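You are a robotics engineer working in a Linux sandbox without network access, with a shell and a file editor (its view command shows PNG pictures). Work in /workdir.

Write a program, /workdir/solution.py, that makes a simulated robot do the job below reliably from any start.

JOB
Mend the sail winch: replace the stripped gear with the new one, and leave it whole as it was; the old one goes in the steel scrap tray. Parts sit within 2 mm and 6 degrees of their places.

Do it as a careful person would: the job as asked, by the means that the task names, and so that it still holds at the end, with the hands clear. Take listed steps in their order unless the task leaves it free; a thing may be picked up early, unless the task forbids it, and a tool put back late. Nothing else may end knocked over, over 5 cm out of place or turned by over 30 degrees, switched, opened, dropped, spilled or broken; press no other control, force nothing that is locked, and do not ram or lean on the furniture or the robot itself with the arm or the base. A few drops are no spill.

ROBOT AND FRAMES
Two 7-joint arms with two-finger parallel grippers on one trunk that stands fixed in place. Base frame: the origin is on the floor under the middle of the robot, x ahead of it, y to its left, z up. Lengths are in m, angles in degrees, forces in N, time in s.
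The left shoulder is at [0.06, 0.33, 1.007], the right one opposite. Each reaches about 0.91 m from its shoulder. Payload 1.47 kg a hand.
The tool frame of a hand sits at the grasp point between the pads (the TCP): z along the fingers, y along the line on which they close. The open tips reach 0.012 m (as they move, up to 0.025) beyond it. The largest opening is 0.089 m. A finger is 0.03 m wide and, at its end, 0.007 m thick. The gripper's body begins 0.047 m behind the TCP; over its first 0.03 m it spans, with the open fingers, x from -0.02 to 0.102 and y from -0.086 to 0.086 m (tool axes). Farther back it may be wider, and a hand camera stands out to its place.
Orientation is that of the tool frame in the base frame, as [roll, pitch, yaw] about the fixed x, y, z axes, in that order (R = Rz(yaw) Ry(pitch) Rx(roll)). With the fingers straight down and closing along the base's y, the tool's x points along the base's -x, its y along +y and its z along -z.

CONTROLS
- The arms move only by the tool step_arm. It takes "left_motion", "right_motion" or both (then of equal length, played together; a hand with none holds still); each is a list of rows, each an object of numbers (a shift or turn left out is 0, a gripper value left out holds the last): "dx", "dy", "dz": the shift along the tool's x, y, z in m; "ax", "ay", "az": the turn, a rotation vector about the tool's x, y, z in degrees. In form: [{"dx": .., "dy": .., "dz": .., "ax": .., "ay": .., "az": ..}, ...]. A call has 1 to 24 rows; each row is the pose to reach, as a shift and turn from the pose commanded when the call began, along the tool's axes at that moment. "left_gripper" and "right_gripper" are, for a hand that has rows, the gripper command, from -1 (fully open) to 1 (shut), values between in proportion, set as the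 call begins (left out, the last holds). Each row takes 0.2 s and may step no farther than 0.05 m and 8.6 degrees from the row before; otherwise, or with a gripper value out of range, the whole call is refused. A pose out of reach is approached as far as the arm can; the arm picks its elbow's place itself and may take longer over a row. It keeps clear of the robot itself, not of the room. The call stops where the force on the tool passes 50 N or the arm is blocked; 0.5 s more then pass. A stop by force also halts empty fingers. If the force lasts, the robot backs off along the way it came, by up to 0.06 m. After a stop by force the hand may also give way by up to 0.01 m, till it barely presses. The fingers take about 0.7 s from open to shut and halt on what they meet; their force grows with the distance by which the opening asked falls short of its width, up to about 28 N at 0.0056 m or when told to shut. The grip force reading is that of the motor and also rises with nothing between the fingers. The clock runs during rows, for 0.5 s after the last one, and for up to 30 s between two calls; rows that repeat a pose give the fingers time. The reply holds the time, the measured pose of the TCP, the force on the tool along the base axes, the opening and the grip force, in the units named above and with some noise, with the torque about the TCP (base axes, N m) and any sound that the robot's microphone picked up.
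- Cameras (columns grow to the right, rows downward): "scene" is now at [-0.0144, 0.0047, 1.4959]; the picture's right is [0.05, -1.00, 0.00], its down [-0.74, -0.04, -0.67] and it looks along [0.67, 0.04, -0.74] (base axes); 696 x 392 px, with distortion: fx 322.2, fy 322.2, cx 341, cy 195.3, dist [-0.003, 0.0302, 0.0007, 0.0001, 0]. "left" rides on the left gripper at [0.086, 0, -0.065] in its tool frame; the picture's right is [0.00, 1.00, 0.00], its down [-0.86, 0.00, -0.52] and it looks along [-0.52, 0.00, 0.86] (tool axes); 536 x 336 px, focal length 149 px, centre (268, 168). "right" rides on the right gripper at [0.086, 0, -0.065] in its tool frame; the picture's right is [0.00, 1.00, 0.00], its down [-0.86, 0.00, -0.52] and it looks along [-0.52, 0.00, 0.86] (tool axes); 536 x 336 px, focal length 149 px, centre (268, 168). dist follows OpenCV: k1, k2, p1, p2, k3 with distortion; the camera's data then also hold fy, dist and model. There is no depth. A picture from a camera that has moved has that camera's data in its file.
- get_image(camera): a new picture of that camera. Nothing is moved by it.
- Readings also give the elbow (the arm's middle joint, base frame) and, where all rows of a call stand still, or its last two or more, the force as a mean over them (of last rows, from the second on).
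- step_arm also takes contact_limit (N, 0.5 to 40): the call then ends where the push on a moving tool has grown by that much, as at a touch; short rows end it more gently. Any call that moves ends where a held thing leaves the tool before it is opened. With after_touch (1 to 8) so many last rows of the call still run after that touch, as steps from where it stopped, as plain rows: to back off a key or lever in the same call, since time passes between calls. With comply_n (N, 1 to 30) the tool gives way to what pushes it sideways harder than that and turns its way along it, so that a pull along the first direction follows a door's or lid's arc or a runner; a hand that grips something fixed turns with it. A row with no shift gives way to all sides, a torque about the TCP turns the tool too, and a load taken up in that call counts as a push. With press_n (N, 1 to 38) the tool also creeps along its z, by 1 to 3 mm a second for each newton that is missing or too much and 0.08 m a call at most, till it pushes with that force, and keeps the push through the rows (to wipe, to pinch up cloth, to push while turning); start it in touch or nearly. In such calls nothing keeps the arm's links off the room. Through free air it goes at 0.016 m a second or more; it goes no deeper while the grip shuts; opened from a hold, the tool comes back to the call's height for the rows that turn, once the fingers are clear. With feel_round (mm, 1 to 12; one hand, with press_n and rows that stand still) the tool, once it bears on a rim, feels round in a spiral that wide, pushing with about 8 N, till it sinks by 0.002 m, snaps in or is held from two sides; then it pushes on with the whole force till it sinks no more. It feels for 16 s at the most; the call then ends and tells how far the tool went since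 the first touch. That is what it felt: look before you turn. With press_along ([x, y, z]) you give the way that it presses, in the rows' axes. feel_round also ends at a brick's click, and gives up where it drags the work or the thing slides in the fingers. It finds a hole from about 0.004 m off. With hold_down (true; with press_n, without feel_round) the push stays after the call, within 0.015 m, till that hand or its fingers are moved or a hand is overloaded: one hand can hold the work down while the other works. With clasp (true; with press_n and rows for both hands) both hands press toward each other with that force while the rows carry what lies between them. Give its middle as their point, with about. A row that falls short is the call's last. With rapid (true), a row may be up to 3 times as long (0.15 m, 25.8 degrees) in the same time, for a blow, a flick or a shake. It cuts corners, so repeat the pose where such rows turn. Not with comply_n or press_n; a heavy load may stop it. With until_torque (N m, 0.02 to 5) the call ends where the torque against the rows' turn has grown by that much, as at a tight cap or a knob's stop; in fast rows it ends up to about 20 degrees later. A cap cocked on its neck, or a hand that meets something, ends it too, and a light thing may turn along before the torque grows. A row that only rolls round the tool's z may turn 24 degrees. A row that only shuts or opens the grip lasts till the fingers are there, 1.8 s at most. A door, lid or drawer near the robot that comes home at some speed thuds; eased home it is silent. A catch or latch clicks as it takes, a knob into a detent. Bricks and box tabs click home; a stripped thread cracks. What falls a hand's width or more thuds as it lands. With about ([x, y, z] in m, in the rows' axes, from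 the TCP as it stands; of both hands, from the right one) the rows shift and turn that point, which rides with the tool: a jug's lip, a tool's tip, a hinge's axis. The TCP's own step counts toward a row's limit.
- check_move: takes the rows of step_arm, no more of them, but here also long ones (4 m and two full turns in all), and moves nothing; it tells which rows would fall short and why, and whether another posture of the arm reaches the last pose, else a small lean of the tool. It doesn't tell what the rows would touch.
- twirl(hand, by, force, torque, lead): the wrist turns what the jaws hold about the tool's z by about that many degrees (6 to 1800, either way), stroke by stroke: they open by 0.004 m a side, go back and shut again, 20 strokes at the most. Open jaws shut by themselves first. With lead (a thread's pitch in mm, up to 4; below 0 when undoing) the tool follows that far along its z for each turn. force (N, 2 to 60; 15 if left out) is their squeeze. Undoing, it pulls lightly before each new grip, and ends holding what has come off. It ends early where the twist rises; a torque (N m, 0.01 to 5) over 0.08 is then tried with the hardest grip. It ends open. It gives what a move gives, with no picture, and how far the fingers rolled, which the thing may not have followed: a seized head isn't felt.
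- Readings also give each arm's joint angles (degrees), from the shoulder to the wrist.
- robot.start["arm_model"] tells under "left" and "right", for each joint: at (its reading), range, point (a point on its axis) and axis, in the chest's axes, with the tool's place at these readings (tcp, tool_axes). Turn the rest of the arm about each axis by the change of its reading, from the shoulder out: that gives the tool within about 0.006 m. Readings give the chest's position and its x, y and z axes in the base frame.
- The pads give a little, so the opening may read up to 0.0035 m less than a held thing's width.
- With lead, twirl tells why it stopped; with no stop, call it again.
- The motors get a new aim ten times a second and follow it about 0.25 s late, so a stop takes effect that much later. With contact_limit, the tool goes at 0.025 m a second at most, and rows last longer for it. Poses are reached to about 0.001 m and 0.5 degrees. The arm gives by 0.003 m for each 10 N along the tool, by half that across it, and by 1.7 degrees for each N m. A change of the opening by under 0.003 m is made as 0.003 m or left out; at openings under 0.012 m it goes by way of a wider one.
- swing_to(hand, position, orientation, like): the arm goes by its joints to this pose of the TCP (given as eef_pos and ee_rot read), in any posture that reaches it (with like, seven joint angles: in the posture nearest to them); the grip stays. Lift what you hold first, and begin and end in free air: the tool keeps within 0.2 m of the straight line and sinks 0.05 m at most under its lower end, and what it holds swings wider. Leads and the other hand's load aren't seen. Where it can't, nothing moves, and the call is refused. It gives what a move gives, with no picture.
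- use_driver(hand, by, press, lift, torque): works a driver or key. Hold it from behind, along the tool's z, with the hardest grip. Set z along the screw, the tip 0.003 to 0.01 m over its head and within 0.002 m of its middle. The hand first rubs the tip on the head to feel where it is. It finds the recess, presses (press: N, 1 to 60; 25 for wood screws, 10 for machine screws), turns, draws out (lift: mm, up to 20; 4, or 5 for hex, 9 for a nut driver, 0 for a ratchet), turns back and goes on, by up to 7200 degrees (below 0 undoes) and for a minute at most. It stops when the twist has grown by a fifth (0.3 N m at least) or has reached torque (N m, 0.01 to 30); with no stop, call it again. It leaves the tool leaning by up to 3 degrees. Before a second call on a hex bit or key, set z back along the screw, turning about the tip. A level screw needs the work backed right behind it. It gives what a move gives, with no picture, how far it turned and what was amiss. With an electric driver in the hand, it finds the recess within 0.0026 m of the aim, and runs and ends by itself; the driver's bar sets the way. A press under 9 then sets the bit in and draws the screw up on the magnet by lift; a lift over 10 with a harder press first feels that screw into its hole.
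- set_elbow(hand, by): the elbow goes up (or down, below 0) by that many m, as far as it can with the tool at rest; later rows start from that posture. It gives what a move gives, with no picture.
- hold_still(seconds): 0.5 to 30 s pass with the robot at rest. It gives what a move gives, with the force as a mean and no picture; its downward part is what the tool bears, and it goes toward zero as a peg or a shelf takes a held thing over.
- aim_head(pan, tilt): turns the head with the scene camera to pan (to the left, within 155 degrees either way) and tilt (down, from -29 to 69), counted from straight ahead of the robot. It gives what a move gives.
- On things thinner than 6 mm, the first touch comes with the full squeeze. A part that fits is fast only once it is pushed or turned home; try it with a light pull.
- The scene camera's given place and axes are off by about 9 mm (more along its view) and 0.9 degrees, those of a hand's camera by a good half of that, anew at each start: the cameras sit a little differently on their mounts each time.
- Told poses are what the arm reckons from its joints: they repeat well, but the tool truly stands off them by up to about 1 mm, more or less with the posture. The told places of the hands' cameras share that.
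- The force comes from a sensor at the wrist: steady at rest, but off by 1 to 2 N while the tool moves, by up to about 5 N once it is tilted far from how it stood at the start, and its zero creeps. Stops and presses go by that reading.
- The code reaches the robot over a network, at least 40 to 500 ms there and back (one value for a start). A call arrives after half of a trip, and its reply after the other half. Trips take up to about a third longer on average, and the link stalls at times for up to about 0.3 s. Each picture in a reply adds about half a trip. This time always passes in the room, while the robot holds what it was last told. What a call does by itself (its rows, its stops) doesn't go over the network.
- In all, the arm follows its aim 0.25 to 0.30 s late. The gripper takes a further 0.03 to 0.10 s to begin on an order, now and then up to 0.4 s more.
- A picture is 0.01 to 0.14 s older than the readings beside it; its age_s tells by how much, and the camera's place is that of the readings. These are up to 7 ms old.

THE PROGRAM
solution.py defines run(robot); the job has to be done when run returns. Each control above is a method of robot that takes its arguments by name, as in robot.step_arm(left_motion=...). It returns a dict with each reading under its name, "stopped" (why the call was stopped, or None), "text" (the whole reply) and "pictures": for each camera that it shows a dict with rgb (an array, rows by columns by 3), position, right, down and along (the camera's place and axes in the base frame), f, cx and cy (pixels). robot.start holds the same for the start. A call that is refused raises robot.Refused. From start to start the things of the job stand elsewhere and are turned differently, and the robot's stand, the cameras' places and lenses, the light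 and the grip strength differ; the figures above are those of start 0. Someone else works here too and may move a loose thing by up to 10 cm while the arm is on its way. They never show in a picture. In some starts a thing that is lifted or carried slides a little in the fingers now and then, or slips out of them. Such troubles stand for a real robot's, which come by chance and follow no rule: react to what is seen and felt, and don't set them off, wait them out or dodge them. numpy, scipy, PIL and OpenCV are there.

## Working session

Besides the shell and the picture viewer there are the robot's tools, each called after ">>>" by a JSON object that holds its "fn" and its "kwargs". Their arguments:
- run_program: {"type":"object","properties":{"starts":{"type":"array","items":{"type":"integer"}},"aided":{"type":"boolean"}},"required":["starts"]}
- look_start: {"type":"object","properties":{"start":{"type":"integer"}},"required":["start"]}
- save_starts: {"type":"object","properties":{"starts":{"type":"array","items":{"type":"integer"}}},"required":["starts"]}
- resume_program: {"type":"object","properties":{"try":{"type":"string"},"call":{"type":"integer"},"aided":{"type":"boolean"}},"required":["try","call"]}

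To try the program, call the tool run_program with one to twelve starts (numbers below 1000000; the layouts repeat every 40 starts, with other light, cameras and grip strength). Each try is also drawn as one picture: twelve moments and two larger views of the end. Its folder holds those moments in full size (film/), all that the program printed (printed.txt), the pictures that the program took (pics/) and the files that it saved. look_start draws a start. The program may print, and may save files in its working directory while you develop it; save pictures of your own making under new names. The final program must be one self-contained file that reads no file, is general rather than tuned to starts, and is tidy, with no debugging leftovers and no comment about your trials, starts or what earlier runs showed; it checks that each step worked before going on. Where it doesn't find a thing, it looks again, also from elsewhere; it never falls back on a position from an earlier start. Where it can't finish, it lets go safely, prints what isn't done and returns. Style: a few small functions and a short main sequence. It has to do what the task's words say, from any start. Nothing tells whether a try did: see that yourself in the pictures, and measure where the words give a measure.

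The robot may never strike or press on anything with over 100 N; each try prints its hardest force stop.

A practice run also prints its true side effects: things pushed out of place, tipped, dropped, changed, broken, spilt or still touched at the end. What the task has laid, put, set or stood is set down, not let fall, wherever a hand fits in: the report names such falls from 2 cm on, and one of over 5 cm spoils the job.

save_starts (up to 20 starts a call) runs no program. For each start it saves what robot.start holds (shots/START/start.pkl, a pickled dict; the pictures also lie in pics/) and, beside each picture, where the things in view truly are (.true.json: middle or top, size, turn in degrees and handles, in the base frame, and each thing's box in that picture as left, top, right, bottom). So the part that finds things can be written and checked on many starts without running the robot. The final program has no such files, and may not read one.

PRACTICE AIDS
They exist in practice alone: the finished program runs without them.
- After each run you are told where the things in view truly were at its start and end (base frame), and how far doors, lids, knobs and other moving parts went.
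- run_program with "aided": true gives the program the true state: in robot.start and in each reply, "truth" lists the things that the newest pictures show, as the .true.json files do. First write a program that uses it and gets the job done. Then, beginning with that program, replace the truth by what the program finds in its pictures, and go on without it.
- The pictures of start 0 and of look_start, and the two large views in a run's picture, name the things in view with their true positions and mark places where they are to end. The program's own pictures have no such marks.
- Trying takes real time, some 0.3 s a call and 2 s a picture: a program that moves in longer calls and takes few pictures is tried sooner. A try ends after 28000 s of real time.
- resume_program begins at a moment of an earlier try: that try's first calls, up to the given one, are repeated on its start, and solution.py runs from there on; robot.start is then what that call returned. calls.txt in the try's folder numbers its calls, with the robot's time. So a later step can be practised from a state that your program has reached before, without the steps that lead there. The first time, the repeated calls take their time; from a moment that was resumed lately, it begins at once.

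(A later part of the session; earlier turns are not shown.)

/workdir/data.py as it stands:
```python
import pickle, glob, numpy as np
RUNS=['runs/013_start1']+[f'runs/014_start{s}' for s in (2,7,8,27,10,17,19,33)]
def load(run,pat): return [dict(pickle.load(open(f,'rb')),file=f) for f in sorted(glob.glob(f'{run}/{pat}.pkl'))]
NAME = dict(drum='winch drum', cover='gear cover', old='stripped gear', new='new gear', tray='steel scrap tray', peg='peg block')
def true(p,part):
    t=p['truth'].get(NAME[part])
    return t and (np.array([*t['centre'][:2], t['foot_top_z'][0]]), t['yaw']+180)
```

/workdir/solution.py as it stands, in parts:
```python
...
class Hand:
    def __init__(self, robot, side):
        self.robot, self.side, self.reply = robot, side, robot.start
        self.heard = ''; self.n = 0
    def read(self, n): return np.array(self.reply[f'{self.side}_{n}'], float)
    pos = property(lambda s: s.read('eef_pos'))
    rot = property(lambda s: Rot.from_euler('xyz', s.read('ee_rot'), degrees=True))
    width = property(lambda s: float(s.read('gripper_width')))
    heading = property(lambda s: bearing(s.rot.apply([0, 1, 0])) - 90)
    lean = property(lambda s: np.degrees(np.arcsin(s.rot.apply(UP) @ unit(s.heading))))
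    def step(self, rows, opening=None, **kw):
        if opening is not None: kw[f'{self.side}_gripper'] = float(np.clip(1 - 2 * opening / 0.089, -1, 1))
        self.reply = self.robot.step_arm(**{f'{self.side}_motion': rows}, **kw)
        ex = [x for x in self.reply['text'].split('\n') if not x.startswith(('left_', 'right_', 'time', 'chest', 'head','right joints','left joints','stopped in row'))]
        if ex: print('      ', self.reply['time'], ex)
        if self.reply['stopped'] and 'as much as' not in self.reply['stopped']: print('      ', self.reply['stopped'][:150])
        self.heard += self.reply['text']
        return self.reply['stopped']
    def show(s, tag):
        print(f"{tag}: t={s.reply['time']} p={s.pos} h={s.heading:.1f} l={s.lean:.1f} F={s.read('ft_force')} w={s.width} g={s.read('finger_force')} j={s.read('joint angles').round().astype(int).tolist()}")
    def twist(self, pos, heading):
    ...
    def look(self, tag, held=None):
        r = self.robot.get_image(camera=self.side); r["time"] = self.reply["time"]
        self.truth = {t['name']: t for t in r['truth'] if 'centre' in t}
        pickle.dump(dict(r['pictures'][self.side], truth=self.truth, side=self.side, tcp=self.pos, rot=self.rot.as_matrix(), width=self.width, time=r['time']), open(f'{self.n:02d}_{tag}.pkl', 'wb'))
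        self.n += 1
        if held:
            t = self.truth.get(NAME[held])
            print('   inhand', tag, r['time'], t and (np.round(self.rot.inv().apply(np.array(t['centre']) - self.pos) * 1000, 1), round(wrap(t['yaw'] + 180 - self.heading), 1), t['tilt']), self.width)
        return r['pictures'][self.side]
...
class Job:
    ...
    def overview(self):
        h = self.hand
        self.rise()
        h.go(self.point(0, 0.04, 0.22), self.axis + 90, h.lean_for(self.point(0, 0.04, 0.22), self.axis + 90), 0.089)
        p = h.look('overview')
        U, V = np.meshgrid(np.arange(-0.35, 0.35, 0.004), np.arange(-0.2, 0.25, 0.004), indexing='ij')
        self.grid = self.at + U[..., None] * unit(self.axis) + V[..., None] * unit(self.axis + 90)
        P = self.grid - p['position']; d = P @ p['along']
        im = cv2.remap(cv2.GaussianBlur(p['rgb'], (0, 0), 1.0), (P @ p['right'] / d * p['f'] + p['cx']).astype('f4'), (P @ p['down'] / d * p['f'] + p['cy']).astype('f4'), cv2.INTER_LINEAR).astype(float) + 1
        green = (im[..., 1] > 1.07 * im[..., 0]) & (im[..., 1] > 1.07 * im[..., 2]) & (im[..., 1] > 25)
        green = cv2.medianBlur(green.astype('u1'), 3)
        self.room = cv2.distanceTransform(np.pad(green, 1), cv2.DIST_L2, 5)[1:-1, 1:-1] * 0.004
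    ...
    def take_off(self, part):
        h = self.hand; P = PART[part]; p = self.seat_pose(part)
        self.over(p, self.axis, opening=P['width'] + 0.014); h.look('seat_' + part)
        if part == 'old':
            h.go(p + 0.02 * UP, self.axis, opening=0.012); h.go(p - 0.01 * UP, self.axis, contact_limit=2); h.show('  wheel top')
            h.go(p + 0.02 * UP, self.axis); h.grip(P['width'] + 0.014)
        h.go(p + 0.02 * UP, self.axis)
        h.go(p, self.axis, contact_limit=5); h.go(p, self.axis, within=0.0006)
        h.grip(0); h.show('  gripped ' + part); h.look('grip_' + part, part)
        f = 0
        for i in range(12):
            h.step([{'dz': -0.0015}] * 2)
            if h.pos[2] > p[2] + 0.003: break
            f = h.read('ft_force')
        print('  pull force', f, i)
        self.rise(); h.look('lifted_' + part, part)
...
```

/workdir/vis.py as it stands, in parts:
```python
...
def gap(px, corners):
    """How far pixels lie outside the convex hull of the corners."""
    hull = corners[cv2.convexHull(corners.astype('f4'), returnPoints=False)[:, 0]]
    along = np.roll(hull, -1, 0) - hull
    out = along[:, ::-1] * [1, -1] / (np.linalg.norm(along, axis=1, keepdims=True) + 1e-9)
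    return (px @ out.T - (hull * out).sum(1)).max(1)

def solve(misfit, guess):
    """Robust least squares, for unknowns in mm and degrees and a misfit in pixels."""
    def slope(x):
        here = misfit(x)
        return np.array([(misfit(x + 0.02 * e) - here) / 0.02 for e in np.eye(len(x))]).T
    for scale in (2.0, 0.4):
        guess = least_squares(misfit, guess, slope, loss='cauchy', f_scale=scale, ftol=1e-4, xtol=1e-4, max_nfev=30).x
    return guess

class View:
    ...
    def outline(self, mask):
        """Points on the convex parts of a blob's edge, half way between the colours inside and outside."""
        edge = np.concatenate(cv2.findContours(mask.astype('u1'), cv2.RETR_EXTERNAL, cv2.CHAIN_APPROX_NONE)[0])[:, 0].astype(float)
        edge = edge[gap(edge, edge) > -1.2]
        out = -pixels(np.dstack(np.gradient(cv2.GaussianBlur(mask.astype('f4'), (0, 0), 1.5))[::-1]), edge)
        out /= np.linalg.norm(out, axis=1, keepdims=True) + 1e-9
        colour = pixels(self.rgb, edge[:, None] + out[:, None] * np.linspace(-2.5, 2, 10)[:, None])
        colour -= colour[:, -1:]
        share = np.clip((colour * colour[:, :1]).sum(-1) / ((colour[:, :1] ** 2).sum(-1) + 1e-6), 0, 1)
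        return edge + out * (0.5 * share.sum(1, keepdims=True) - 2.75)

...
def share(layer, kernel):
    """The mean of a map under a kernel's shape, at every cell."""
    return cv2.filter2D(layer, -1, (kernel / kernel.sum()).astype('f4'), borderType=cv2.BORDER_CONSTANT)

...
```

```bash
cd /workdir && cat > core.py <<'EOF'
"""Mends the sail winch: drum and cover off, stripped gear to the scrap tray, new gear, cover and drum on."""
from collections import namedtuple

import cv2
import numpy as np
from scipy.optimize import least_squares
from scipy.spatial.transform import Rotation

UP = np.array([0.0, 0.0, 1.0])
SHOULDER = {'left': np.array([0.06, 0.33, 1.007]), 'right': np.array([0.06, -0.33, 1.007])}
TIP = 0.0255     # how far the nearly shut fingertips reach beyond the TCP
OPEN = 0.089     # the widest opening
POKE = 0.014     # the opening at which the fingertips feel and press
TRAVEL = 0.125   # height of the TCP over the bench at which a held part clears the winch
CELL = 0.002     # cell size of the map of the bench


class Trouble(Exception):
    """The job cannot go on."""


class Dropped(Trouble):
    """The part has left the fingers."""


# ---------------------------------------------------------------- geometry

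def unit(heading):
    return np.array([np.cos(np.radians(heading)), np.sin(np.radians(heading)), 0.0])


def bearing(vector):
    return np.degrees(np.arctan2(vector[1], vector[0]))


def wrap(angle):
    return (angle + 180) % 360 - 180


def axes(heading):
    return np.array([unit(heading), unit(heading + 90), UP])


def placed(points, at, heading):
    return points @ axes(heading) + at


def apart(a, b):
    return np.linalg.norm((a - b)[..., :2], axis=-1)


def attitude(heading, lean):
    """Fingers down, the camera looking toward the heading, the fingertips leaning that way too."""
    return Rotation.from_euler('ZY', [heading, 180 - lean], degrees=True)


def lattice(half_x, half_y, cell):
    x, y = np.meshgrid(*(np.arange(-h, h + cell / 2, cell) for h in (half_x, half_y)), indexing='ij')
    return np.dstack([x, y, 0 * x])


def cylinder(radius, height):
    return np.array([radius * unit(a) + z * UP for a in range(0, 360, 10) for z in (0, height)])


def box(length, width, height):
    return np.array([(x * length, y * width, z) for x in (-0.5, 0.5) for y in (-0.5, 0.5) for z in (0, height)])


# seat: the part's foot in the winch's frame (x toward the drum, z up from the bench)
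# top, grip: height of its top face, and of the fingertips that hold it, over its foot
# lead: how far it slides on to its seat; pull: the most force that may be used to take it off
Part = namedtuple('Part', 'name colour width top grip lead pull seat shape')
DRUM = Part('drum', 'red', 0.0378, 0.015, 0.003, 0.009, 40, (0.0212, 0, 0.0705), cylinder(0.019, 0.015))
COVER = Part('cover', 'blue', 0.036, 0.0245, 0.0075, 0.034, 40, (0, 0, 0.0455), box(0.0735, 0.0357, 0.0245))
OLD = Part('stripped gear', 'brown', 0.0226, 0.012, 0.0068, 0.017, 15, (0.0032, 0, 0.049), cylinder(0.0115, 0.012))
NEW = OLD._replace(name='new gear', colour='white')
PEG, TRAY_FLOOR = 0.020, 0.004   # heights at which a gear rests on its peg and in the tray


# ---------------------------------------------------------------- seeing

def pixels(image, px):
    flat = px.reshape(len(px), -1, 2).astype('f4')
    return cv2.remap(image.astype('f4'), flat, None, cv2.INTER_LINEAR).reshape(px.shape[:-1] + image.shape[2:])


def grown(mask, by):
    return cv2.distanceTransform((~mask).astype('u1'), cv2.DIST_L2, 3) <= by


def share(layer, kernel):
    """The mean of a map under a kernel's shape, at every cell."""
    return cv2.filter2D(layer, -1, (kernel / kernel.sum()).astype('f4'), borderType=cv2.BORDER_CONSTANT)


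def gap(px, corners):
    """How far pixels lie outside the convex hull of the corners."""
    hull = corners[cv2.convexHull(corners.astype('f4'), returnPoints=False)[:, 0]]
    along = np.roll(hull, -1, 0) - hull
    out = along[:, ::-1] * [1, -1] / (np.linalg.norm(along, axis=1, keepdims=True) + 1e-9)
    return (px @ out.T - (hull * out).sum(1)).max(1)


def area(px):
    return cv2.contourArea(cv2.convexHull(px.astype('f4')))


def solve(misfit, guess):
    """Robust least squares, for unknowns in mm and degrees and a misfit in pixels."""
    def slope(x):
        here = misfit(x)
        return np.array([(misfit(x + 0.02 * e) - here) / 0.02 for e in np.eye(len(x))]).T
    for scale in (2.0, 0.4):
        guess = least_squares(misfit, guess, slope, loss='cauchy', f_scale=scale, ftol=1e-5, max_nfev=40).x
    return guess


class View:
    """A picture with its camera, sorted into colours after balancing it on the green bench."""

    def __init__(self, picture, mount=np.zeros(6)):
        self.told = np.array([picture[k] for k in ('right', 'down', 'along')]), np.array(picture['position'])
        self.f, self.centre = picture['f'], np.array([picture['cx'], picture['cy']])
        self.correct(mount)
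        self.rgb = picture['rgb'].astype('f4')
        self.soft = cv2.GaussianBlur(self.rgb, (0, 0), 0.7)
        r, g, b = cv2.split(self.soft)
        bench = (2 * g - r - b > 0.24 * g) & (g > r) & (g > b) & (g > 30)
        if bench.any():
            r, g, b = cv2.split(self.soft * np.float32([82, 100, 83]) / np.median(self.soft[bench], 0))
        warm, yellow = (r - g) / (r + g + b + 30), (g - b) / (r + g + b + 30)
        self.colour = dict(red=(warm > 0.06) & (warm - yellow > 0.06),
                           blue=(yellow < -0.045) & (warm < 0.02),
                           green=(warm < -0.03) & (yellow > 0.02),
                           brown=(warm > 0.048) & (yellow > 0.6 * warm),
                           yellow=(abs(warm - 0.025) < 0.023) & (yellow > 0.055) & (g > 50),
                           white=(abs(warm) < 0.028) & (abs(yellow - 0.015) < 0.035) & (g > 85))

    def correct(self, mount):
        """Applies the camera's offset on its mount: a shift in mm and a turn in degrees."""
        told, origin = self.told
        self.axes, self.origin = cv2.Rodrigues(np.radians(mount[3:]))[0] @ told, origin + mount[:3] @ told / 1000

    def project(self, points):
        p = (points - self.origin) @ self.axes.T
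        return p[..., :2] / np.maximum(p[..., 2:], 1e-3) * self.f + self.centre

    def ray(self, px):
        return np.r_[(px - self.centre) / self.f, 1] @ self.axes

    def at_height(self, px, z):
        return self.origin + self.ray(px) * (z - self.origin[2]) / min(self.ray(px)[2], -1e-3)

    def seen(self, colour, points):
        return pixels(self.colour[colour], self.project(points))

    def blobs(self, colour):
        n, labels, stats, middles = cv2.connectedComponentsWithStats(self.colour[colour].astype('u1'))
        return [(labels == i, middles[i]) for i in range(1, n) if stats[i, cv2.CC_STAT_AREA] >= 25]

    def outline(self, mask):
        """Points on the convex parts of a blob's edge, half way between the colours inside and outside."""
        contours = cv2.findContours(mask.astype('u1'), cv2.RETR_EXTERNAL, cv2.CHAIN_APPROX_NONE)[0]
        edge = np.concatenate(contours)[:, 0].astype(float)
        edge = edge[gap(edge, edge) > -1.2]
        out = -pixels(np.dstack(np.gradient(cv2.GaussianBlur(mask.astype('f4'), (0, 0), 1.5))[::-1]), edge)
        out /= np.linalg.norm(out, axis=1, keepdims=True) + 1e-9
        colour = pixels(self.rgb, edge[:, None] + out[:, None] * np.linspace(-2.5, 2, 10)[:, None])
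        colour -= colour[:, -1:]
        inside = np.clip((colour * colour[:, :1]).sum(-1) / ((colour[:, :1] ** 2).sum(-1) + 1e-6), 0, 1)
        return edge + out * (0.5 * inside.sum(1, keepdims=True) - 2.75)


def spot_winch(view):
    """A red drum on a blue cover with bench around them, unlike the drawings: (drum, cover, place, heading)."""
    best, found = 0.1, None
    for red, middle in view.blobs('red'):
        radius, near = np.sqrt(red.sum() / np.pi), grown(red, 4)
        blue = np.any([red & False] + [mask for mask, _ in view.blobs('blue') if (mask & near).any()], axis=0)
        if blue.sum() > 0.25 * red.sum():
            score = view.colour['green'][grown(red, 4 * radius) & ~grown(red, 1.5 * radius)].mean()
            if score > best:
                drum = view.origin + view.ray(middle) * view.f * 0.0215 / radius
                heading = bearing(drum - view.at_height(np.argwhere(blue).mean(0)[::-1], drum[2] - 0.014))
                best, found = score, (red, blue, drum - 0.0212 * unit(heading) - 0.08 * UP, heading)
    return found


def fit_winch(views, at, heading, height_known):
    """Fits the winch's place and heading, and the camera's offset on its mount, to the views of it."""
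    sightings = [(view, found) for view in views for found in [spot_winch(view)] if found]
    edges = [(view, part, view.outline(mask)) for view, found in sightings for part, mask in zip((DRUM, COVER), found)]

    def misfit(x):
        for view in views:
            view.correct(x[4:])
        shown = [gap(edge, view.project(placed(part.shape + part.seat, at + x[:3] / 1000, heading + x[3])))
                 for view, part, edge in edges]
        return np.concatenate(shown + [x[4:] / [20, 20, 20, 2, 2, 2], [x[2] * height_known * 50]])
    x = solve(misfit, np.zeros(10))
    if len(sightings) < len(views) - 1 or np.median(abs(misfit(x))) > 0.7:
        raise Trouble('the winch is not seen clearly')
    return at + x[:3] / 1000, heading + x[3], x[4:]


def find_body(view, part, z, allowed):
    """The drum or the cover with its foot at height z: (score, foot, heading)."""
    found = [(0, None, 0)]
    for mask, middle in view.blobs(part.colour):
        at = view.at_height(middle, z + 0.7 * part.top) - 0.7 * part.top * UP
        if not allowed(at):
            continue
        edge = view.outline(mask)

        def corners(x):
            return view.project(placed(part.shape, at + [x[0] / 1000, x[1] / 1000, 0], x[2]))
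        x = min(([0, 0, a] for a in range(0, 180, 15)), key=lambda x: abs(gap(edge, corners(x))).sum())
        x = solve(lambda x: gap(edge, corners(x)), x)
        foot, size = at + [x[0] / 1000, x[1] / 1000, 0], area(edge) / area(corners(x)) + 1e-6
        end = lattice(0.004, 0.008, CELL) + [0.02, 0, part.top]
        heading = max((x[2], x[2] + 180), key=lambda h: view.seen(part.colour, placed(end, foot, h)).mean())
        found.append(((abs(gap(edge, corners(x))) < 1.5).mean() * min(size, 1 / size), foot, heading))
    return max(found, key=lambda f: f[0])


def find_gear(view, part, floor, allowed):
    """A gear standing on or above the map's cells: (score, foot, heading)."""
    r = np.linalg.norm(lattice(0.03, 0.03, CELL), axis=-1)
    face = floor + part.top * UP
    ground = sum(view.seen(c, face) for c in ('green', 'brown', 'yellow')) if part is NEW else 1 - view.seen('brown', face)
    score = share(view.seen(part.colour, face), r < 0.0105) * share(ground, abs(r - 0.022) < 0.008) * allowed(floor)
    middle = face[np.unravel_index(score.argmax(), score.shape)]
    return score.max(), (centre_gear(view, middle) if part is NEW else middle) - part.top * UP, 0


def centre_gear(view, middle):
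    """Where the pale face drops off to the rim and to the dark bore most evenly."""
    trials = (middle + lattice(0.004, 0.004, 0.0002)).reshape(-1, 1, 3)
    spokes = np.array([unit(a) for a in range(0, 360, 6)])

    def drop(pale, dark, rise):
        a, b = (pixels(view.soft[..., 2], view.project(trials + r * spokes + rise * UP)) for r in (pale, dark))
        return np.tanh(3 * (a - b) / (a + b + 1)).mean(1)
    return trials[np.argmax(drop(0.01, 0.0122, 0) + drop(0.0024, 0.0005, 0.002)), 0]


def find_tray(view, floor):
    """The steel tray with its yellow label: (score, the middle of its floor)."""
    label, steel = view.seen('yellow', floor + TRAY_FLOOR * UP), 1 - view.seen('green', floor + 0.016 * UP)
    scores = []
    for heading in range(0, 360, 10):
        x, y, _ = np.moveaxis(lattice(0.074, 0.074, CELL) @ axes(heading).T, -1, 0)
        rim, tag = np.maximum(abs(x) - 0.048, abs(y) - 0.038), np.maximum(abs(x) - 0.03, abs(y + 0.012) - 0.009)
        scores.append(np.maximum(share(label, tag < 0) - share(label, (tag > 0) & (rim < 0)), 0)
                      * (share(steel, abs(rim + 0.006) < 0.006) - share(steel, abs(rim - 0.006) < 0.006)))
    score = np.max(scores, axis=0)
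    return score.max(), floor[np.unravel_index(score.argmax(), score.shape)] + TRAY_FLOOR * UP


# ---------------------------------------------------------------- moving

class Hand:
    """One arm with its gripper and camera. Poses are a TCP position, a heading and a lean."""

    def __init__(self, robot, side, reply):
        self.robot, self.side, self.reply = robot, side, reply
        self.sign = 1 if side == 'left' else -1
        self.mount, self.holds, self.snapped = np.zeros(6), None, False

    def read(self, name):
        return np.array(self.reply[f'{self.side}_{name}'], float)

    pos = property(lambda self: self.read('eef_pos'))
    rot = property(lambda self: Rotation.from_euler('xyz', self.read('ee_rot'), degrees=True))
    heading = property(lambda self: bearing(self.rot.apply([0, 1, 0])) - 90)
    lean = property(lambda self: np.degrees(np.arcsin(self.rot.apply(UP) @ unit(self.heading))))

    def look(self):
        return View(self.robot.get_image(camera=self.side)['pictures'][self.side], self.mount)

    def step(self, rows, opening=None, **how):
        """Plays rows; tells whether a touch ended them."""
        if opening is not None:
            how[f'{self.side}_gripper'] = float(np.clip(1 - 2 * opening / OPEN, -1, 1))
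        self.reply = self.robot.step_arm(**{f'{self.side}_motion': rows}, **how)
        heard = ' '.join(line for line in self.reply['text'].split('\n') if 'heard' in line)
        self.snapped = 'snap' in heard or self.snapped and 'pop' not in heard
        if self.holds and self.read('gripper_width') < self.holds.width - 0.006:
            self.holds = None
            raise Dropped('a part slipped out of the fingers')
        stop = self.reply['stopped']
        if not stop or 'left the tool' in stop:
            return False
        if not {'contact_limit', 'press_n'} & set(how):
            raise Trouble(f'the arm was stopped: {stop}')
        return True

    def set(self, opening):
        self.holds = None
        self.step([{}] * 3, opening)

    def grip(self, part):
        self.set(0)
        self.holds = part if abs(self.read('gripper_width') - part.width) < 0.003 else None
        return bool(self.holds)

    def twist(self, pos, heading):
        """Roughly where the last joint stands in its range of a full turn."""
        return self.sign * (heading - bearing(pos - SHOULDER[self.side])) % 360

    def reaches(self, pos, heading, lean=0):
        along = attitude(heading, lean).apply(UP)
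        arm = pos - 0.247 * along - SHOULDER[self.side]
        out = arm - along * (arm @ along)
        return np.linalg.norm(arm - 0.076 * out / np.linalg.norm(out)) < 0.639 and 20 < self.twist(pos, heading) < 340

    def least_lean(self, pos, heading, near=0):
        leans = sorted(range(-30, 31, 2), key=lambda lean: abs(lean - near))
        return next((lean for lean in leans if self.reaches(pos, heading, lean)), None)

    def go(self, pos, heading, lean=0, opening=None, within=0.003, **how):
        """Moves straight to a pose, turning the way that the wrist has room; tells whether a touch ended it."""
        for _ in range(5):
            turn = wrap(heading - self.heading)
            free = self.sign * (self.twist(pos, heading) - self.read('joint angles')[6] - 180)
            turn += 360 * round((free - turn) / 360)
            n = int(max(np.linalg.norm(pos - self.pos) / 0.03, np.hypot(turn, lean - self.lean) / 7.5)) + 1
            rows, back = [], self.rot.inv()
            for k in np.arange(1, min(n, 22) + 1) / n:
                rot = attitude(self.heading + k * turn, self.lean + k * (lean - self.lean))
                row = np.r_[back.apply(k * (pos - self.pos)), (back * rot).as_rotvec(degrees=True)]
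                rows.append(dict(zip(('dx', 'dy', 'dz', 'ax', 'ay', 'az'), row.tolist())))
            if self.step(rows, opening, **how):
                return True
            opening = None
            if n <= 22 and np.abs(pos - self.pos).max() < within:
                break
        if np.linalg.norm(pos - self.pos) > 0.006:
            raise Trouble('a place is out of reach')
        return False

    def visit(self, pos, heading):
        """Looks from this pose, or from as near to it as the arm gets."""
        inward = -unit(bearing(pos - SHOULDER[self.side]))
        pos = next((pos + d * inward for d in np.arange(0, 0.3, 0.01) if self.reaches(pos + d * inward, heading)), pos)
        self.go(pos, heading, 0, OPEN)
        return self.look()


def hand_corners(opening):
    """Points on the outside of the fingers, the gripper's body and its camera, in the tool's frame."""
    y = opening / 2
    side = [(0.015, y + 0.008, TIP), (0.015, y + 0.02, 0), (0.015, y + 0.035, -0.02), (0.025, y + 0.042, -0.047)]
    camera = [(x, y, -0.047) for x in (0.05, 0.075, 0.102) for y in (-0.018, 0.018)]
    return np.array([(a * x, b * y, z) for x, y, z in side for a in (-1, 0, 1) for b in (-1, 1)] + camera)


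def choose_hand(robot):
    """Finds the winch with the head's camera and draws the farther arm back: (hand, rough place of the winch)."""
    hands = [Hand(robot, side, robot.start) for side in SHOULDER]

    def draw_back(hand):
        hand.go(SHOULDER[hand.side] * [0, 0.85, 0] + [0.33, 0, 1.12], 0)
        for other in hands:
            other.reply = hand.reply
    found = spot_winch(View(robot.start['pictures']['scene']))
    for pan in (0, 40, -40, 80, -80):
        if not found:
            for hand in hands:
                draw_back(hand)
            robot.aim_head(pan=pan, tilt=48)
            found = spot_winch(View(robot.get_image(camera='scene')['pictures']['scene']))
    if not found:
        raise Trouble('the winch is not found')
    near, far = sorted(hands, key=lambda hand: apart(SHOULDER[hand.side], found[2]))
    draw_back(far)
    return near, found[2]


# ---------------------------------------------------------------- the job

class Bench:
    """The winch and what lies round it, as worked on by one hand."""

    def __init__(self, hand, at):
        self.hand, self.at, self.axis = hand, at, 0

    def point(self, x, y, z):
        return placed(np.array([x, y, z]), self.at, self.axis)

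    def local(self, points):
        return (points - self.at) @ axes(self.axis).T

    def over_seat(self, part, height):
        """The TCP's place when the fingertips stand this high over the foot of the seated part."""
        return self.point(*part.seat) + (height + TIP) * UP

    def survey(self):
        """Measures the winch, the bench's height, the camera's offset and the foot of the board behind."""
        hand = self.hand
        homeward = bearing(SHOULDER[hand.side] - self.at)
        for aside in (0, 0.12, -0.12):
            view = hand.visit(self.at + 0.26 * UP + 0.04 * unit(homeward) + aside * unit(homeward + 90), homeward)
            found = spot_winch(view)
            if found:
                break
        else:
            raise Trouble('the winch is not found')
        self.at, self.axis, _ = fit_winch([view], *found[2:], False)
        stands = [(0, 0.02, 180), (-0.05, 0.03, 90), (0.07, 0.03, 90), (0.07, 0, 0), (0, 0.06, 0), (0, -0.04, 0)]
        views = [hand.visit(self.point(x, y, 0.14), self.axis + turn) for x, y, turn in stands]
        self.at, self.axis, _ = fit_winch(views, self.at, self.axis, False)
        self.travel(self.over_seat(DRUM, 0), self.axis, 0, POKE, height=0.14)
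        self.at[2] += self.feel_top(DRUM, 0.025)
        self.at, self.axis, hand.mount = fit_winch(views, self.at, self.axis, True)
        self.floor = placed(lattice(0.34, 0.22, CELL), self.at, self.axis)
        bare = np.max([view.seen('green', self.floor) for view in views], axis=0)[145:195].mean(0) > 0.5
        self.back = self.local(self.floor[0, np.argmax(bare)])[1]

    def rise(self, height=TRAVEL):
        hand = self.hand
        pos = np.r_[hand.pos[:2], self.at[2] + height]
        if hand.pos[2] < pos[2] - 0.003:
            lean = hand.least_lean(pos, hand.heading, hand.lean)
            hand.go(pos, hand.heading, hand.lean if lean is None else lean)

    def travel(self, pos, heading, lean=0, opening=None, height=TRAVEL):
        """Goes up, then across till it is over a place."""
        self.rise(height)
        pos = np.r_[pos[:2], self.at[2] + height]
        self.hand.go(pos, heading, self.hand.least_lean(pos, heading, lean) or 0, opening)

    def feel_top(self, part, depth=0.004):
        """Lowers the fingertips on to the seated part; tells how much higher than its home its top stands."""
        top = self.over_seat(part, part.top)
        if not self.hand.go(top - depth * UP, self.axis, contact_limit=2):
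            return -depth
        return self.hand.pos[2] - top[2]

    def overviews(self):
        """Yields views of the bench from one place after another, and maps the free room from each."""
        for x, y, turn in ((0, 0.04, 90), (-0.12, 0.04, 90), (0.12, 0.04, 90), (0.05, 0.08, 0), (-0.05, 0.08, 180)):
            self.rise()
            view = self.hand.visit(self.point(x, y, 0.22), self.axis + turn)
            bare = cv2.medianBlur((view.seen('green', self.floor) > 0.5).astype('u1'), 3)
            self.room = cv2.distanceTransform(np.pad(bare, 1), cv2.DIST_L2, 5)[1:-1, 1:-1] * CELL
            yield view

    def on_bench(self, points):
        x, y, _ = np.moveaxis(self.local(points), -1, 0)
        return (abs(x) < 0.34) & (y > self.back + 0.01) & (y < 0.22) & ((abs(x) > 0.06) | (abs(y) > 0.03))

    def find(self, view, part, near=None):
        """The loose part's (foot, heading) in this view, or None."""
        def allowed(points):
            return self.on_bench(points) & (near is None or apart(points, near) < 0.03)
        if part in (DRUM, COVER):
            score, foot, heading = find_body(view, part, self.at[2], allowed)
        else:
            score, foot, heading = find_gear(view, part, self.floor + PEG * UP, allowed)
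            if part is OLD or view.seen('brown', foot - 0.008 * UP + lattice(0.024, 0.024, CELL)).mean() < 0.25:
                score, foot, heading = find_gear(view, part, self.floor, allowed)
        return (foot, heading) if score > 0.55 else None

    def search(self, finder, name):
        for view in self.overviews():
            found = finder(view)
            if found is not None:
                return found
        raise Trouble(f'the {name} is not found')

    def tray(self, view):
        score, middle = find_tray(view, self.floor)
        return middle if score > 0.15 else None

    def clearance(self, pos, heading, lean, opening):
        """The hand's distance from the winch and from the board that leans behind it."""
        x, y, z = self.local(pos + attitude(heading, lean).apply(hand_corners(opening))).T
        winch = np.maximum(np.hypot(np.maximum(abs(x) - 0.055, 0), np.maximum(abs(y) - 0.02, 0)), z - 0.08)
        return min(winch.min(), (y - self.back + 0.4 * z).min())

    def plan(self, part, foot, headings):
        """The clearest and most upright pose in which the hand holds a part with its foot here."""
        poses = []
        for heading in headings:
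            lean = self.hand.least_lean(foot + (part.grip + TIP + 0.02) * UP, heading)
            if lean is not None:
                pos = foot + part.grip * UP - TIP * attitude(heading, lean).apply(UP)
                clear = min(self.clearance(pos, heading, lean, part.width + 0.02), 0.012)
                poses.append((abs(lean) / 4 + abs(wrap(heading - self.axis)) / 90 - 600 * clear, pos, heading, lean))
        if not poses:
            raise Trouble(f'the {part.name} is out of reach')
        return min(poses, key=lambda pose: pose[0])[1:]

    def free_spot(self):
        """Bare bench near the winch, where the upright hand has room."""
        cost = apart(self.floor, self.point(0, 0.05, 0)) - 6 * np.minimum(self.room, 0.062)
        for i in np.argsort(cost, axis=None):
            spot = self.floor.reshape(-1, 3)[i]
            if (self.room.flat[i] > 0.04 and self.hand.reaches(spot + TRAVEL * UP, self.axis)
                    and self.clearance(spot + 0.027 * UP, self.axis, 0, 0.055) > 0.015):
                self.room = np.minimum(self.room, apart(self.floor, spot) - 0.04)
                return spot
        raise Trouble('there is no free room on the bench')

    def take_off(self, part):
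        """Draws a part straight up off the winch, a little at a time."""
        hand = self.hand
        self.travel(self.over_seat(part, 0), self.axis, 0, POKE)
        pos = self.over_seat(part, part.grip + self.feel_top(part))
        hand.go(pos + (part.top + 0.005) * UP, self.axis)
        hand.set(part.width + 0.014)
        hand.go(pos, self.axis, contact_limit=5)
        hand.go(pos, self.axis, within=0.0006)
        slack = hand.read('ft_force')[2]
        if not hand.grip(part):
            raise Trouble(f'the {part.name} is not gripped')
        while hand.pos[2] < pos[2] + 0.003:
            if slack - hand.read('ft_force')[2] > part.pull:
                raise Trouble(f'the {part.name} does not come off')
            hand.step([{'dz': -0.0015}] * 2)
        self.rise()

    def set_down(self, pos, heading, lean):
        """Lowers the held part till it bears, and lets go."""
        hand, part = self.hand, self.hand.holds
        hand.go(pos + 0.035 * UP, heading, lean)
        hand.go(pos - 0.008 * UP, heading, lean, contact_limit=2)
        hand.set(part.width + 0.01)
        hand.go(hand.pos + 0.03 * UP, heading, lean)

    def put_aside(self):
        pose = self.plan(self.hand.holds, self.free_spot(), [self.hand.heading])
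        self.travel(*pose)
        self.set_down(*pose)

    def pick(self, part):
        """Takes a loose part, looking again on the way down; tells the heading at which it would go on the winch."""
        hand = self.hand
        for _ in range(5):
            found = self.search(lambda view: self.find(view, part), part.name)
            turns = (found[1], found[1] + 180) if part is COVER else self.axis + np.arange(0, 360, 15)
            pos, heading, lean = self.plan(part, found[0], turns)
            self.travel(pos, heading, lean, part.width + 0.02)
            for height in (0.03, 0.03, 0):
                found = self.find(hand.look(), part, found[0])
                if not found:
                    break
                if part is COVER:
                    heading += wrap(2 * (found[1] - heading)) / 2
                pos, heading, lean = self.plan(part, found[0], [heading])
                if hand.go(pos + height * UP, heading, lean, contact_limit=4) and hand.pos[2] > pos[2] + 0.003:
                    break
            else:
                hand.go(pos, heading, lean, within=0.0006)
                if hand.grip(part):
                    hand.go(pos + 0.025 * UP, heading, lean)
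                    return self.axis + (180 * round((heading - found[1]) / 180) if part is COVER else 0)
                hand.set(part.width + 0.02)
        raise Trouble(f'the {part.name} cannot be gripped')

    def insert(self, part, heading):
        """Lowers the held part on to its seat, feeling for the pin if it bears early; tells whether it went on."""
        hand, pos = self.hand, self.over_seat(part, part.grip)
        self.travel(pos, heading)
        hand.go(pos + (part.lead + 0.006) * UP, heading, within=0.0005)
        hand.snapped = False
        hand.go(pos - 0.002 * UP, heading, contact_limit=3)
        if hand.pos[2] > pos[2] + 0.004:
            hand.step([{}] * 3, press_n=4, feel_round=4)
        return hand.pos[2] < pos[2] + 0.6 * part.lead

    def press_home(self, part):
        """Lets go and presses the part with the fingertips till it snaps; tells whether it then sits at home."""
        hand, over = self.hand, self.over_seat(part, part.top + 0.014)
        hand.set(part.width + 0.012)
        hand.go(over, hand.heading)
        hand.go(over, self.axis, 0, POKE)
        high = self.feel_top(part)
        for force in (4,) if part is NEW else (8, 14, 20, 28, 38):
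            if hand.snapped or high < 0.0004:
                break
            hand.step([{}] * 6, press_n=force, comply_n=2)
        hand.go(over, self.axis)
        return abs(self.feel_top(part)) < (0.0015 if hand.snapped else 0.0007)

    def remove(self, part):
        """Takes a part off the winch and sets it on the bench."""
        next(self.overviews())
        try:
            self.take_off(part)
            self.put_aside()
        except Dropped:
            self.search(lambda view: self.find(view, part), part.name)

    def in_tray(self, view, tray):
        floor = self.floor + TRAY_FLOOR * UP
        return find_gear(view, OLD, floor, lambda points: apart(points, tray) < 0.04)[0] > 0.4

    def scrap(self):
        """Takes the stripped gear off and sets it in the tray."""
        hand, fetch = self.hand, self.take_off
        for _ in range(4):
            tray, view = self.search(lambda view: (lambda t: None if t is None else (t, view))(self.tray(view)), 'tray')
            if self.in_tray(view, tray):
                return
            try:
                fetch(OLD)
                for height in (TRAVEL, 0.08):
                    pose = self.plan(OLD, tray, self.axis + np.arange(0, 360, 15))
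                    self.travel(*pose)
                    hand.go(np.r_[pose[0][:2], self.at[2] + height], pose[1], hand.lean)
                    seen = self.tray(hand.look())
                    tray = tray if seen is None else seen
                self.set_down(*self.plan(OLD, tray, [pose[1]]))
            except Dropped:
                pass
            fetch = self.pick
        raise Trouble('the stripped gear is not in the tray')

    def fit(self, part):
        """Fetches a part and seats it on the winch; where that fails, it is set down and taken anew."""
        for _ in range(6):
            try:
                heading = self.pick(part)
                if abs(self.hand.lean) < 3 and self.insert(part, heading):
                    if self.press_home(part):
                        return
                    self.take_off(part)
                self.put_aside()
            except Dropped:
                pass
        raise Trouble(f'the {part.name} does not go home')

    def withdraw(self):
        """Sets down whatever is held and lifts the open hand clear."""
        if self.hand.holds:
            self.put_aside()
        self.rise(0.2)
        self.hand.set(OPEN)


def run(robot):
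    steps = [('take off the drum', Bench.remove, DRUM), ('take off the cover', Bench.remove, COVER),
             ('scrap the stripped gear', Bench.scrap), ('fit the new gear', Bench.fit, NEW),
             ('refit the cover', Bench.fit, COVER), ('refit the drum', Bench.fit, DRUM)]
    bench = None
    try:
        bench = Bench(*choose_hand(robot))
        bench.survey()
        while steps:
            _, action, *part = steps[0]
            action(bench, *part)
            steps.pop(0)
    except (Trouble, robot.Refused) as trouble:
        print(f'Stopped: {trouble}. Not done: {", ".join(step[0] for step in steps)}.')
    if bench:
        bench.withdraw()
EOF
cat > tail.py <<'EOF'


# ======== development logging only ========
import pickle, time, traceback, functools
np.set_printoptions(precision=4, suppress=True, linewidth=200)
LOG = open('log.txt', 'w', buffering=1)
S = dict(n=0, depth=0, truth={}, hand=None, bench=None)
TN = {'drum': 'winch drum', 'cover': 'gear cover', 'stripped gear': 'stripped gear', 'new gear': 'new gear'}
def log(*a): print('  ' * S['depth'] + ' '.join(str(x) for x in a), file=LOG)
def fmt(x):
    if isinstance(x, Part): return x.name
    if isinstance(x, (tuple, list)): return '(' + ', '.join(fmt(y) for y in x) + ')'
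    if isinstance(x, (float, np.floating)): return '%.4f' % x
    if isinstance(x, np.ndarray) and x.size > 12: return 'arr'
    return 'view' if isinstance(x, View) else 'fn' if callable(x) else str(x)
def state():
    h = S['hand']
    if not h: return ''
    b = S['bench']
    p = b.local(h.pos) * 1000 if b else h.pos
    return 't=%.0f p=%s h=%.1f l=%.1f w=%.4f F=%s' % (h.reply['time'], np.round(p, 1), wrap(h.heading - (b.axis if b else 0)), h.lean, h.read('gripper_width'), h.read('ft_force'))
def trace(cls, name, pre=True):
    f = getattr(cls, name)
    @functools.wraps(f)
    def g(self, *a, **k):
        if cls is Bench: S['bench'], S['hand'] = self, self.hand
        if pre: log('>', name, fmt(a))
        S['depth'] += 1
        try: r = f(self, *a, **k)
        except Exception as e:
            S['depth'] -= 1; log('!', name, repr(e), state()); raise
        S['depth'] -= 1
        log('<', name, fmt(r), state() if name not in ('find', 'tray', 'plan', 'free_spot', 'in_tray') else '')
        if name == 'find' and r and TN[a[1].name] in S['truth']:
            t = S['truth'][TN[a[1].name]]
            log('    err', np.round((r[0] - [*t['centre'][:2], t['foot_top_z'][0]]) @ axes(self.axis).T * 1000, 1), '%.1f' % wrap(r[1] - t['yaw'] - 180), 'tilt', t['tilt'])
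        if name == 'survey':
            log('SURVEY', self.at, self.axis, self.hand.mount.round(2), 'back', self.back)
            if 'gear cover' in S['truth']:
                t = S['truth']['gear cover']; log('SURVEYERR', np.round((self.at - [*t['centre'][:2], 0.74]) @ axes(self.axis).T * 1000, 1), '%.2f' % wrap(self.axis - t['yaw'] - 180))
        return r
    setattr(cls, name, g)
for n in TRACE_BIG: trace(Bench, n)
for n in TRACE_SMALL: trace(Bench, n, False)
trace(Hand, 'grip', False)
def _look(self):
    r = self.robot.get_image(camera=self.side)
    S['truth'] = {t['name']: t for t in r.get('truth', []) if 'centre' in t}
    b = S['bench']
    pickle.dump(dict(r['pictures'][self.side], truth=S['truth'], side=self.side, tcp=self.pos, rot=self.rot.as_matrix(), width=self.read('gripper_width'), time=self.reply['time'],
                     mount=self.mount, at=b.at.copy(), axis=b.axis, back=getattr(b, 'back', None)), open('%02d.pkl' % S['n'], 'wb'))
    log('look', S['n']); S['n'] += 1
    return View(r['pictures'][self.side], self.mount)
Hand.look = _look
_step = Hand.step
def step(self, rows, opening=None, **how):
    try: return _step(self, rows, opening, **how)
    finally:
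        ex = [x for x in self.reply['text'].split('\n') if not x.startswith(('left_', 'right_', 'time', 'chest', 'head', 'right joints', 'left joints', 'stopped in row'))]
        st = self.reply['stopped']
        if ex or st or 'press_n' in how: log('.', {k: v for k, v in how.items()}, ' '.join(ex)[:170], '' if not st else 'touch' if 'as much as' in st else st[:120], state())
Hand.step = step
_run = run
def run(robot):
    try: _run(robot)
    except Exception:
        traceback.print_exc(); log(traceback.format_exc())
    log('END', state())
EOF
cat > mk.sh <<'EOF'
#!/bin/bash
cd /workdir
(cat core.py; echo; echo "TRACE_BIG = [n for n in ('survey','remove','scrap','fit','take_off','put_aside','pick','insert','press_home','withdraw','retrieve','turn_over','inspect','to_tray','recover') if hasattr(Bench, n)]"; echo "TRACE_SMALL = [n for n in ('find','tray','plan','free_spot','feel_top','set_down','in_tray') if hasattr(Bench, n)]"; cat tail.py) > solution.py
python3 -c "import ast;ast.parse(open('solution.py').read())"
EOF
chmod +x mk.sh; ./mk.sh
cat > t9.py <<'EOF'
from core import *
import pickle, json
E=[]
for s in range(40):
    st=pickle.load(open(f'shots/{s}/start.pkl','rb'))
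    T={t['name']:t for t in json.load(open(f'shots/{s}/pics/000_scene.true.json'))['things'] if 'centre' in t}
    f=spot_winch(View(st['pictures']['scene']))
    c=T['gear cover']
    print(s, f and (((f[2]-[*c['centre'][:2],0.74])*1000).round(), round(wrap(f[3]-c['yaw']-180))),end='; ')
from data import *
print()
for run in RUNS:
    for p in load(run,'0[1-6]*'):
        f=spot_winch(View(p)); t=true(p,'cover')
        print(f and (((f[2]-t[0]+0.046*UP)*1000).round().tolist(), round(wrap(f[3]-t[1]))),end=' ')
    p=load(run,'05*')[0]; v=View(p); f=spot_winch(v); r=fit_winch([v],*f[2:],False); print('=>',((r[0]-t[0]+0.046*UP)*1000).round(), round(wrap(r[1]-t[1]),1))
EOF
OMP_NUM_THREADS=1 python3 t9.py | sed 's/array//g'
```

```text
0 (([ -9., -10.,  18.]), -29); 1 (([-21.,  -3.,  20.]), -33); 2 (([-14.,  -2.,   9.]), -28); 3 (([-42.,  14.,  29.]), -31); 4 (([-13.,  14.,  24.]), -38); 5 (([-13.,   3.,   1.]), -32); 6 (([-56.,   6.,  14.]), -29); 7 (([-14.,  11.,   0.]), -35); 8 (([-18.,  -7.,  30.]), -31); 9 (([-12.,  -5.,  19.]), -33); 10 (([-54.,  14.,  38.]), -27); 11 (([-41.,  15.,  37.]), -5); 12 (([-52.,   6.,  40.]), -29); 13 (([-40.,  22.,  26.]), -28); 14 (([-51.,  20.,  49.]), -30); 15 (([-41.,  16.,  36.]), -29); 16 (([-56.,  17.,  27.]), -32); 17 (([-58.,  11.,  37.]), -30); 18 (([-24.,  17.,  23.]), -27); 19 (([-68., -22.,  33.]), -25); 20 (([ 5., -0.,  4.]), -28); 21 (([-25.,   1.,  24.]), -28); 22 (([-27.,   0.,  20.]), -25); 23 (([-28.,  12.,  24.]), -16); 24 (([-25.,  -6.,  11.]), -34); 25 (([-15.,   1., -11.]), -25); 26 (([-7., 10., 27.]), -33); 27 (([-34., -13.,   9.]), -35); 28 (([-59.,   3.,  37.]), -26); 29 (([-10.,  -7.,  12.]), -32); 30 (([-60.,   7.,  46.]), -27); 31 (([-53., -34.,  56.]), -31); 32 (([-20.,   0.,  36.]), -32); 33 (([-70.,   2.,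  53.]), 1); 34 (([-27.,   0.,  16.]), -34); 35 (([-18.,  -1.,   3.]), -29); 36 (([ 11.,  -4., -10.]), -28); 37 (([-33.,  11.,   5.]), -32); 38 (([-5., 10.,  0.]), -29); 39 (([-46.,   1.,  31.]), -31); 
([-14.0, 8.0, 19.0], -14) ([-2.0, 3.0, 5.0], 3) ([7.0, 6.0, 1.0], 23) ([3.0, -1.0, 4.0], 0) ([6.0, 3.0, 11.0], 2) ([3.0, -2.0, 3.0], 0) => [13.  4.  9.] 0.3
([-10.0, 4.0, 17.0], -16) ([-0.0, -2.0, 4.0], 0) ([2.0, 3.0, -1.0], 23) ([0.0, 6.0, 0.0], 1) ([1.0, 1.0, 9.0], 3) ([0.0, 5.0, -0.0], 1) => [12.  1.  5.] 0.9
([-12.0, 6.0, 16.0], -17) ([-2.0, -0.0, 4.0], 1) ([4.0, 5.0, 1.0], 23) ([2.0, 3.0, 3.0], 0) ([3.0, 2.0, 8.0], 4) ([2.0, 1.0, 3.0], 0) => [14.  1.  6.] 1.2
([-4.0, -10.0, 0.0], -5) ([-6.0, -2.0, -8.0], 0) ([4.0, 2.0, -12.0], 24) ([3.0, 3.0, -8.0], -3) ([6.0, -0.0, -2.0], 4) ([-7.0, -2.0, -10.0], 1) => [10.  4. -5.] 0.5
([-6.0, 7.0, -11.0], -5) ([-9.0, 14.0, -19.0], 1) ([-9.0, 0.0, -17.0], 22) ([5.0, -9.0, -13.0], 4) ([-6.0, -2.0, -2.0], 5) ([-7.0, 12.0, -18.0], 1) => [ -7.   0. -10.] 1.0
([-7.0, 10.0, 14.0], -16) ([2.0, 3.0, 0.0], 1) ([8.0, 1.0, -4.0], 21) ([-2.0, 3.0, -6.0], 0) ([9.0, -3.0, 11.0], 4) ([-2.0, 0.0, -5.0], 0) => [24. -2.  6.] 2.1
([-12.0, 0.0, 10.0], -17) ([-3.0, -5.0, -2.0], 0) ([-0.0, 7.0, -7.0], 23) ([4.0, 8.0, -4.0], -1) ([-0.0, 4.0, 1.0], 4) ([4.0, 7.0, -4.0], 0) => [ 2.  4. -0.] -0.4
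([-6.0, 1.0, -2.0], -4) ([-10.0, 7.0, -10.0], 1) ([-1.0, -1.0, -9.0], 23) ([6.0, -1.0, -4.0], 1) ([-0.0, -3.0, 0.0], 3) ([-8.0, 5.0, -9.0], 1) => [ 1.  1. -2.] -0.0
([-6.0, 3.0, 2.0], -17) ([4.0, -5.0, -11.0], -2) ([0.0, -2.0, -16.0], 24) ([-5.0, 10.0, -18.0], 1) ([1.0, -4.0, -2.0], 3) ([-5.0, 8.0, -17.0], 1) => [-6. -1. -7.] 0.1
```

>>> {"fn": "run_program", "kwargs": {"starts": [3,8,14,27], "aided": true}}

```text
start 3: the program ran to its end; ended at 290 s after 196 calls; force stops 0; side effects: none; picture: runs/015_start3/film.png
truly, at the start (base frame, m): new gear middle [0.623, -0.24, 0.767], turned -115.0 degrees; gear cover middle [0.655, -0.08, 0.798], turned -90.0 degrees; winch drum middle [0.655, -0.059, 0.818], turned -90.0 degrees; steel scrap tray top [0.675, 0.08, 0.744], turned -90.0 degrees; battery hatch middle [0.582, 0.259, 0.751], turned -90.0 degrees; peg block middle [0.623, -0.24, 0.755], turned -115.0 degrees; crystal holder middle [0.695, 0.217, 0.761], turned -90.0 degrees; steel scrap tray middle [0.675, 0.08, 0.75], turned -90.0 degrees; crystal block middle [0.695, 0.217, 0.748], turned -90.0 degrees; radio module middle [0.69, 0.285, 0.754], turned -90.0 degrees
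truly, at the end (base frame, m): new gear middle [0.655, -0.077, 0.796], turned -114.0 degrees; gear cover middle [0.655, -0.08, 0.798], turned -90.0 degrees; winch drum middle [0.655, -0.059, 0.818], turned -99.0 degrees; stripped gear middle [0.676, 0.082, 0.751], turned -1.0 degrees; steel scrap tray top [0.675, 0.08, 0.744], turned -90.0 degrees; leaflet middle [0.857, -0.093, 0.873], turned -90.0 degrees; steel scrap tray middle [0.675, 0.08, 0.75], turned -90.0 degrees; peg block middle [0.624, -0.24, 0.755], turned -115.0 degrees; crystal holder middle [0.695, 0.217, 0.761], turned -90.0 degrees; crystal block middle [0.695, 0.217, 0.748], turned -90.0 degrees; battery hatch middle [0.582, 0.259, 0.751], turned -90.0 degrees; radio module middle [0.69, 0.285, 0.754], turned -90.0 degrees

start 8: the program ran to its end; ended at 264 s after 179 calls; force stops 0; side effects: none; picture: runs/015_start8/film.png
truly, at the start (base frame, m): new gear middle [0.648, 0.279, 0.767], turned -17.0 degrees; gear cover middle [0.52, 0.406, 0.798], turned -45.0 degrees; winch drum middle [0.505, 0.421, 0.818], turned -45.0 degrees; steel scrap tray top [0.439, 0.489, 0.744], turned -121.0 degrees; crystal holder middle [0.338, 0.645, 0.761], turned -45.0 degrees; steel scrap tray middle [0.439, 0.489, 0.75], turned -121.0 degrees; crystal block middle [0.338, 0.645, 0.748], turned -45.0 degrees; battery hatch middle [0.229, 0.595, 0.751], turned -45.0 degrees; radio module middle [0.287, 0.689, 0.754], turned -45.0 degrees
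truly, at the end (base frame, m): gear cover middle [0.52, 0.406, 0.798], turned -45.0 degrees; winch drum middle [0.505, 0.421, 0.818], turned -45.0 degrees; stripped gear middle [0.437, 0.488, 0.751], turned 102.0 degrees; steel scrap tray top [0.439, 0.489, 0.744], turned -121.0 degrees; door middle [0.369, -0.44, 0.999], turned to 0.0 degrees (shut 0.0, open 100.0); steel scrap tray middle [0.439, 0.489, 0.75], turned -121.0 degrees; leaflet middle [0.722, 0.496, 0.873], turned -47.0 degrees; peg block middle [0.647, 0.279, 0.755], turned -17.0 degrees; crystal holder middle [0.338, 0.645, 0.761], turned -45.0 degrees; crystal block middle [0.338, 0.645, 0.748], turned -45.0 degrees; battery hatch middle [0.229, 0.595, 0.751], turned -45.0 degrees; radio module middle [0.287, 0.689, 0.754], turned -45.0 degrees
truly, parts that move: door turns from 0 (shut) to 100 (open) degrees: 0 at the start, 0 to 0 on the way, 0 at the end

start 14: the program ran to its end; ended at 248 s after 178 calls; force stops 0; side effects: none; picture: runs/015_start14/film.png
truly, at the start (base frame, m): new gear middle [0.638, -0.215, 0.767], turned -62.0 degrees; gear cover middle [0.705, -0.08, 0.798], turned -90.0 degrees; winch drum middle [0.705, -0.059, 0.818], turned -90.0 degrees; steel scrap tray top [0.725, 0.08, 0.744], turned -90.0 degrees; battery hatch middle [0.632, 0.259, 0.751], turned -90.0 degrees; peg block middle [0.638, -0.215, 0.755], turned -62.0 degrees; crystal holder middle [0.745, 0.217, 0.761], turned -90.0 degrees; steel scrap tray middle [0.725, 0.08, 0.75], turned -90.0 degrees
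truly, at the end (base frame, m): new gear middle [0.705, -0.077, 0.796], turned -64.0 degrees; gear cover middle [0.705, -0.08, 0.798], turned -90.0 degrees; winch drum middle [0.705, -0.059, 0.818], turned -90.0 degrees; stripped gear middle [0.728, 0.081, 0.751], turned 13.0 degrees; steel scrap tray top [0.725, 0.08, 0.744], turned -90.0 degrees; leaflet middle [0.901, -0.103, 0.873], turned -97.0 degrees; steel scrap tray middle [0.725, 0.08, 0.75], turned -90.0 degrees; peg block middle [0.639, -0.215, 0.755], turned -63.0 degrees; crystal holder middle [0.745, 0.217, 0.761], turned -90.0 degrees; crystal block middle [0.745, 0.217, 0.748], turned -90.0 degrees; battery hatch middle [0.632, 0.259, 0.751], turned -90.0 degrees; radio module middle [0.74, 0.285, 0.754], turned -90.0 degrees

start 27: the program ran to its end; ended at 295 s after 199 calls; force stops 0; side effects: none; picture: runs/015_start27/film.png
truly, at the start (base frame, m): new gear middle [0.781, 0.115, 0.767], turned -81.0 degrees; gear cover middle [0.697, 0.23, 0.798], turned -45.0 degrees; winch drum middle [0.682, 0.245, 0.818], turned -45.0 degrees; steel scrap tray top [0.602, 0.191, 0.744], turned 106.0 degrees; battery hatch middle [0.405, 0.418, 0.751], turned -45.0 degrees; crystal holder middle [0.515, 0.468, 0.761], turned -45.0 degrees; radio module middle [0.463, 0.513, 0.754], turned -45.0 degrees; crystal block middle [0.515, 0.468, 0.748], turned -45.0 degrees; cream radio set middle [0.351, 0.64, 0.787], turned -45.0 degrees; steel scrap tray middle [0.602, 0.191, 0.75], turned 106.0 degrees; leaflet middle [0.489, 0.778, 0.873], turned -45.0 degrees; leaflet middle [0.8, 0.377, 0.873], turned -44.0 degrees
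truly, at the end (base frame, m): gear cover middle [0.697, 0.23, 0.798], turned -45.0 degrees; winch drum middle [0.682, 0.245, 0.818], turned -44.0 degrees; stripped gear middle [0.601, 0.19, 0.751], turned -105.0 degrees; steel scrap tray top [0.602, 0.191, 0.744], turned 106.0 degrees; leaflet middle [0.8, 0.377, 0.873], turned -44.0 degrees; steel scrap tray middle [0.602, 0.191, 0.75], turned 106.0 degrees; peg block middle [0.781, 0.115, 0.755], turned -81.0 degrees; crystal holder middle [0.515, 0.468, 0.761], turned -45.0 degrees; crystal block middle [0.515, 0.468, 0.748], turned -45.0 degrees; battery hatch middle [0.405, 0.418, 0.751], turned -45.0 degrees; radio module middle [0.463, 0.513, 0.754], turned -45.0 degrees; door middle [0.546, -0.617, 0.999], turned to 0.0 degrees (shut 0.0, open 100.0)
truly, parts that move: door turns from 0 (shut) to 100 (open) degrees: 0 at the start, 0 to 0 on the way, 0 at the end
```

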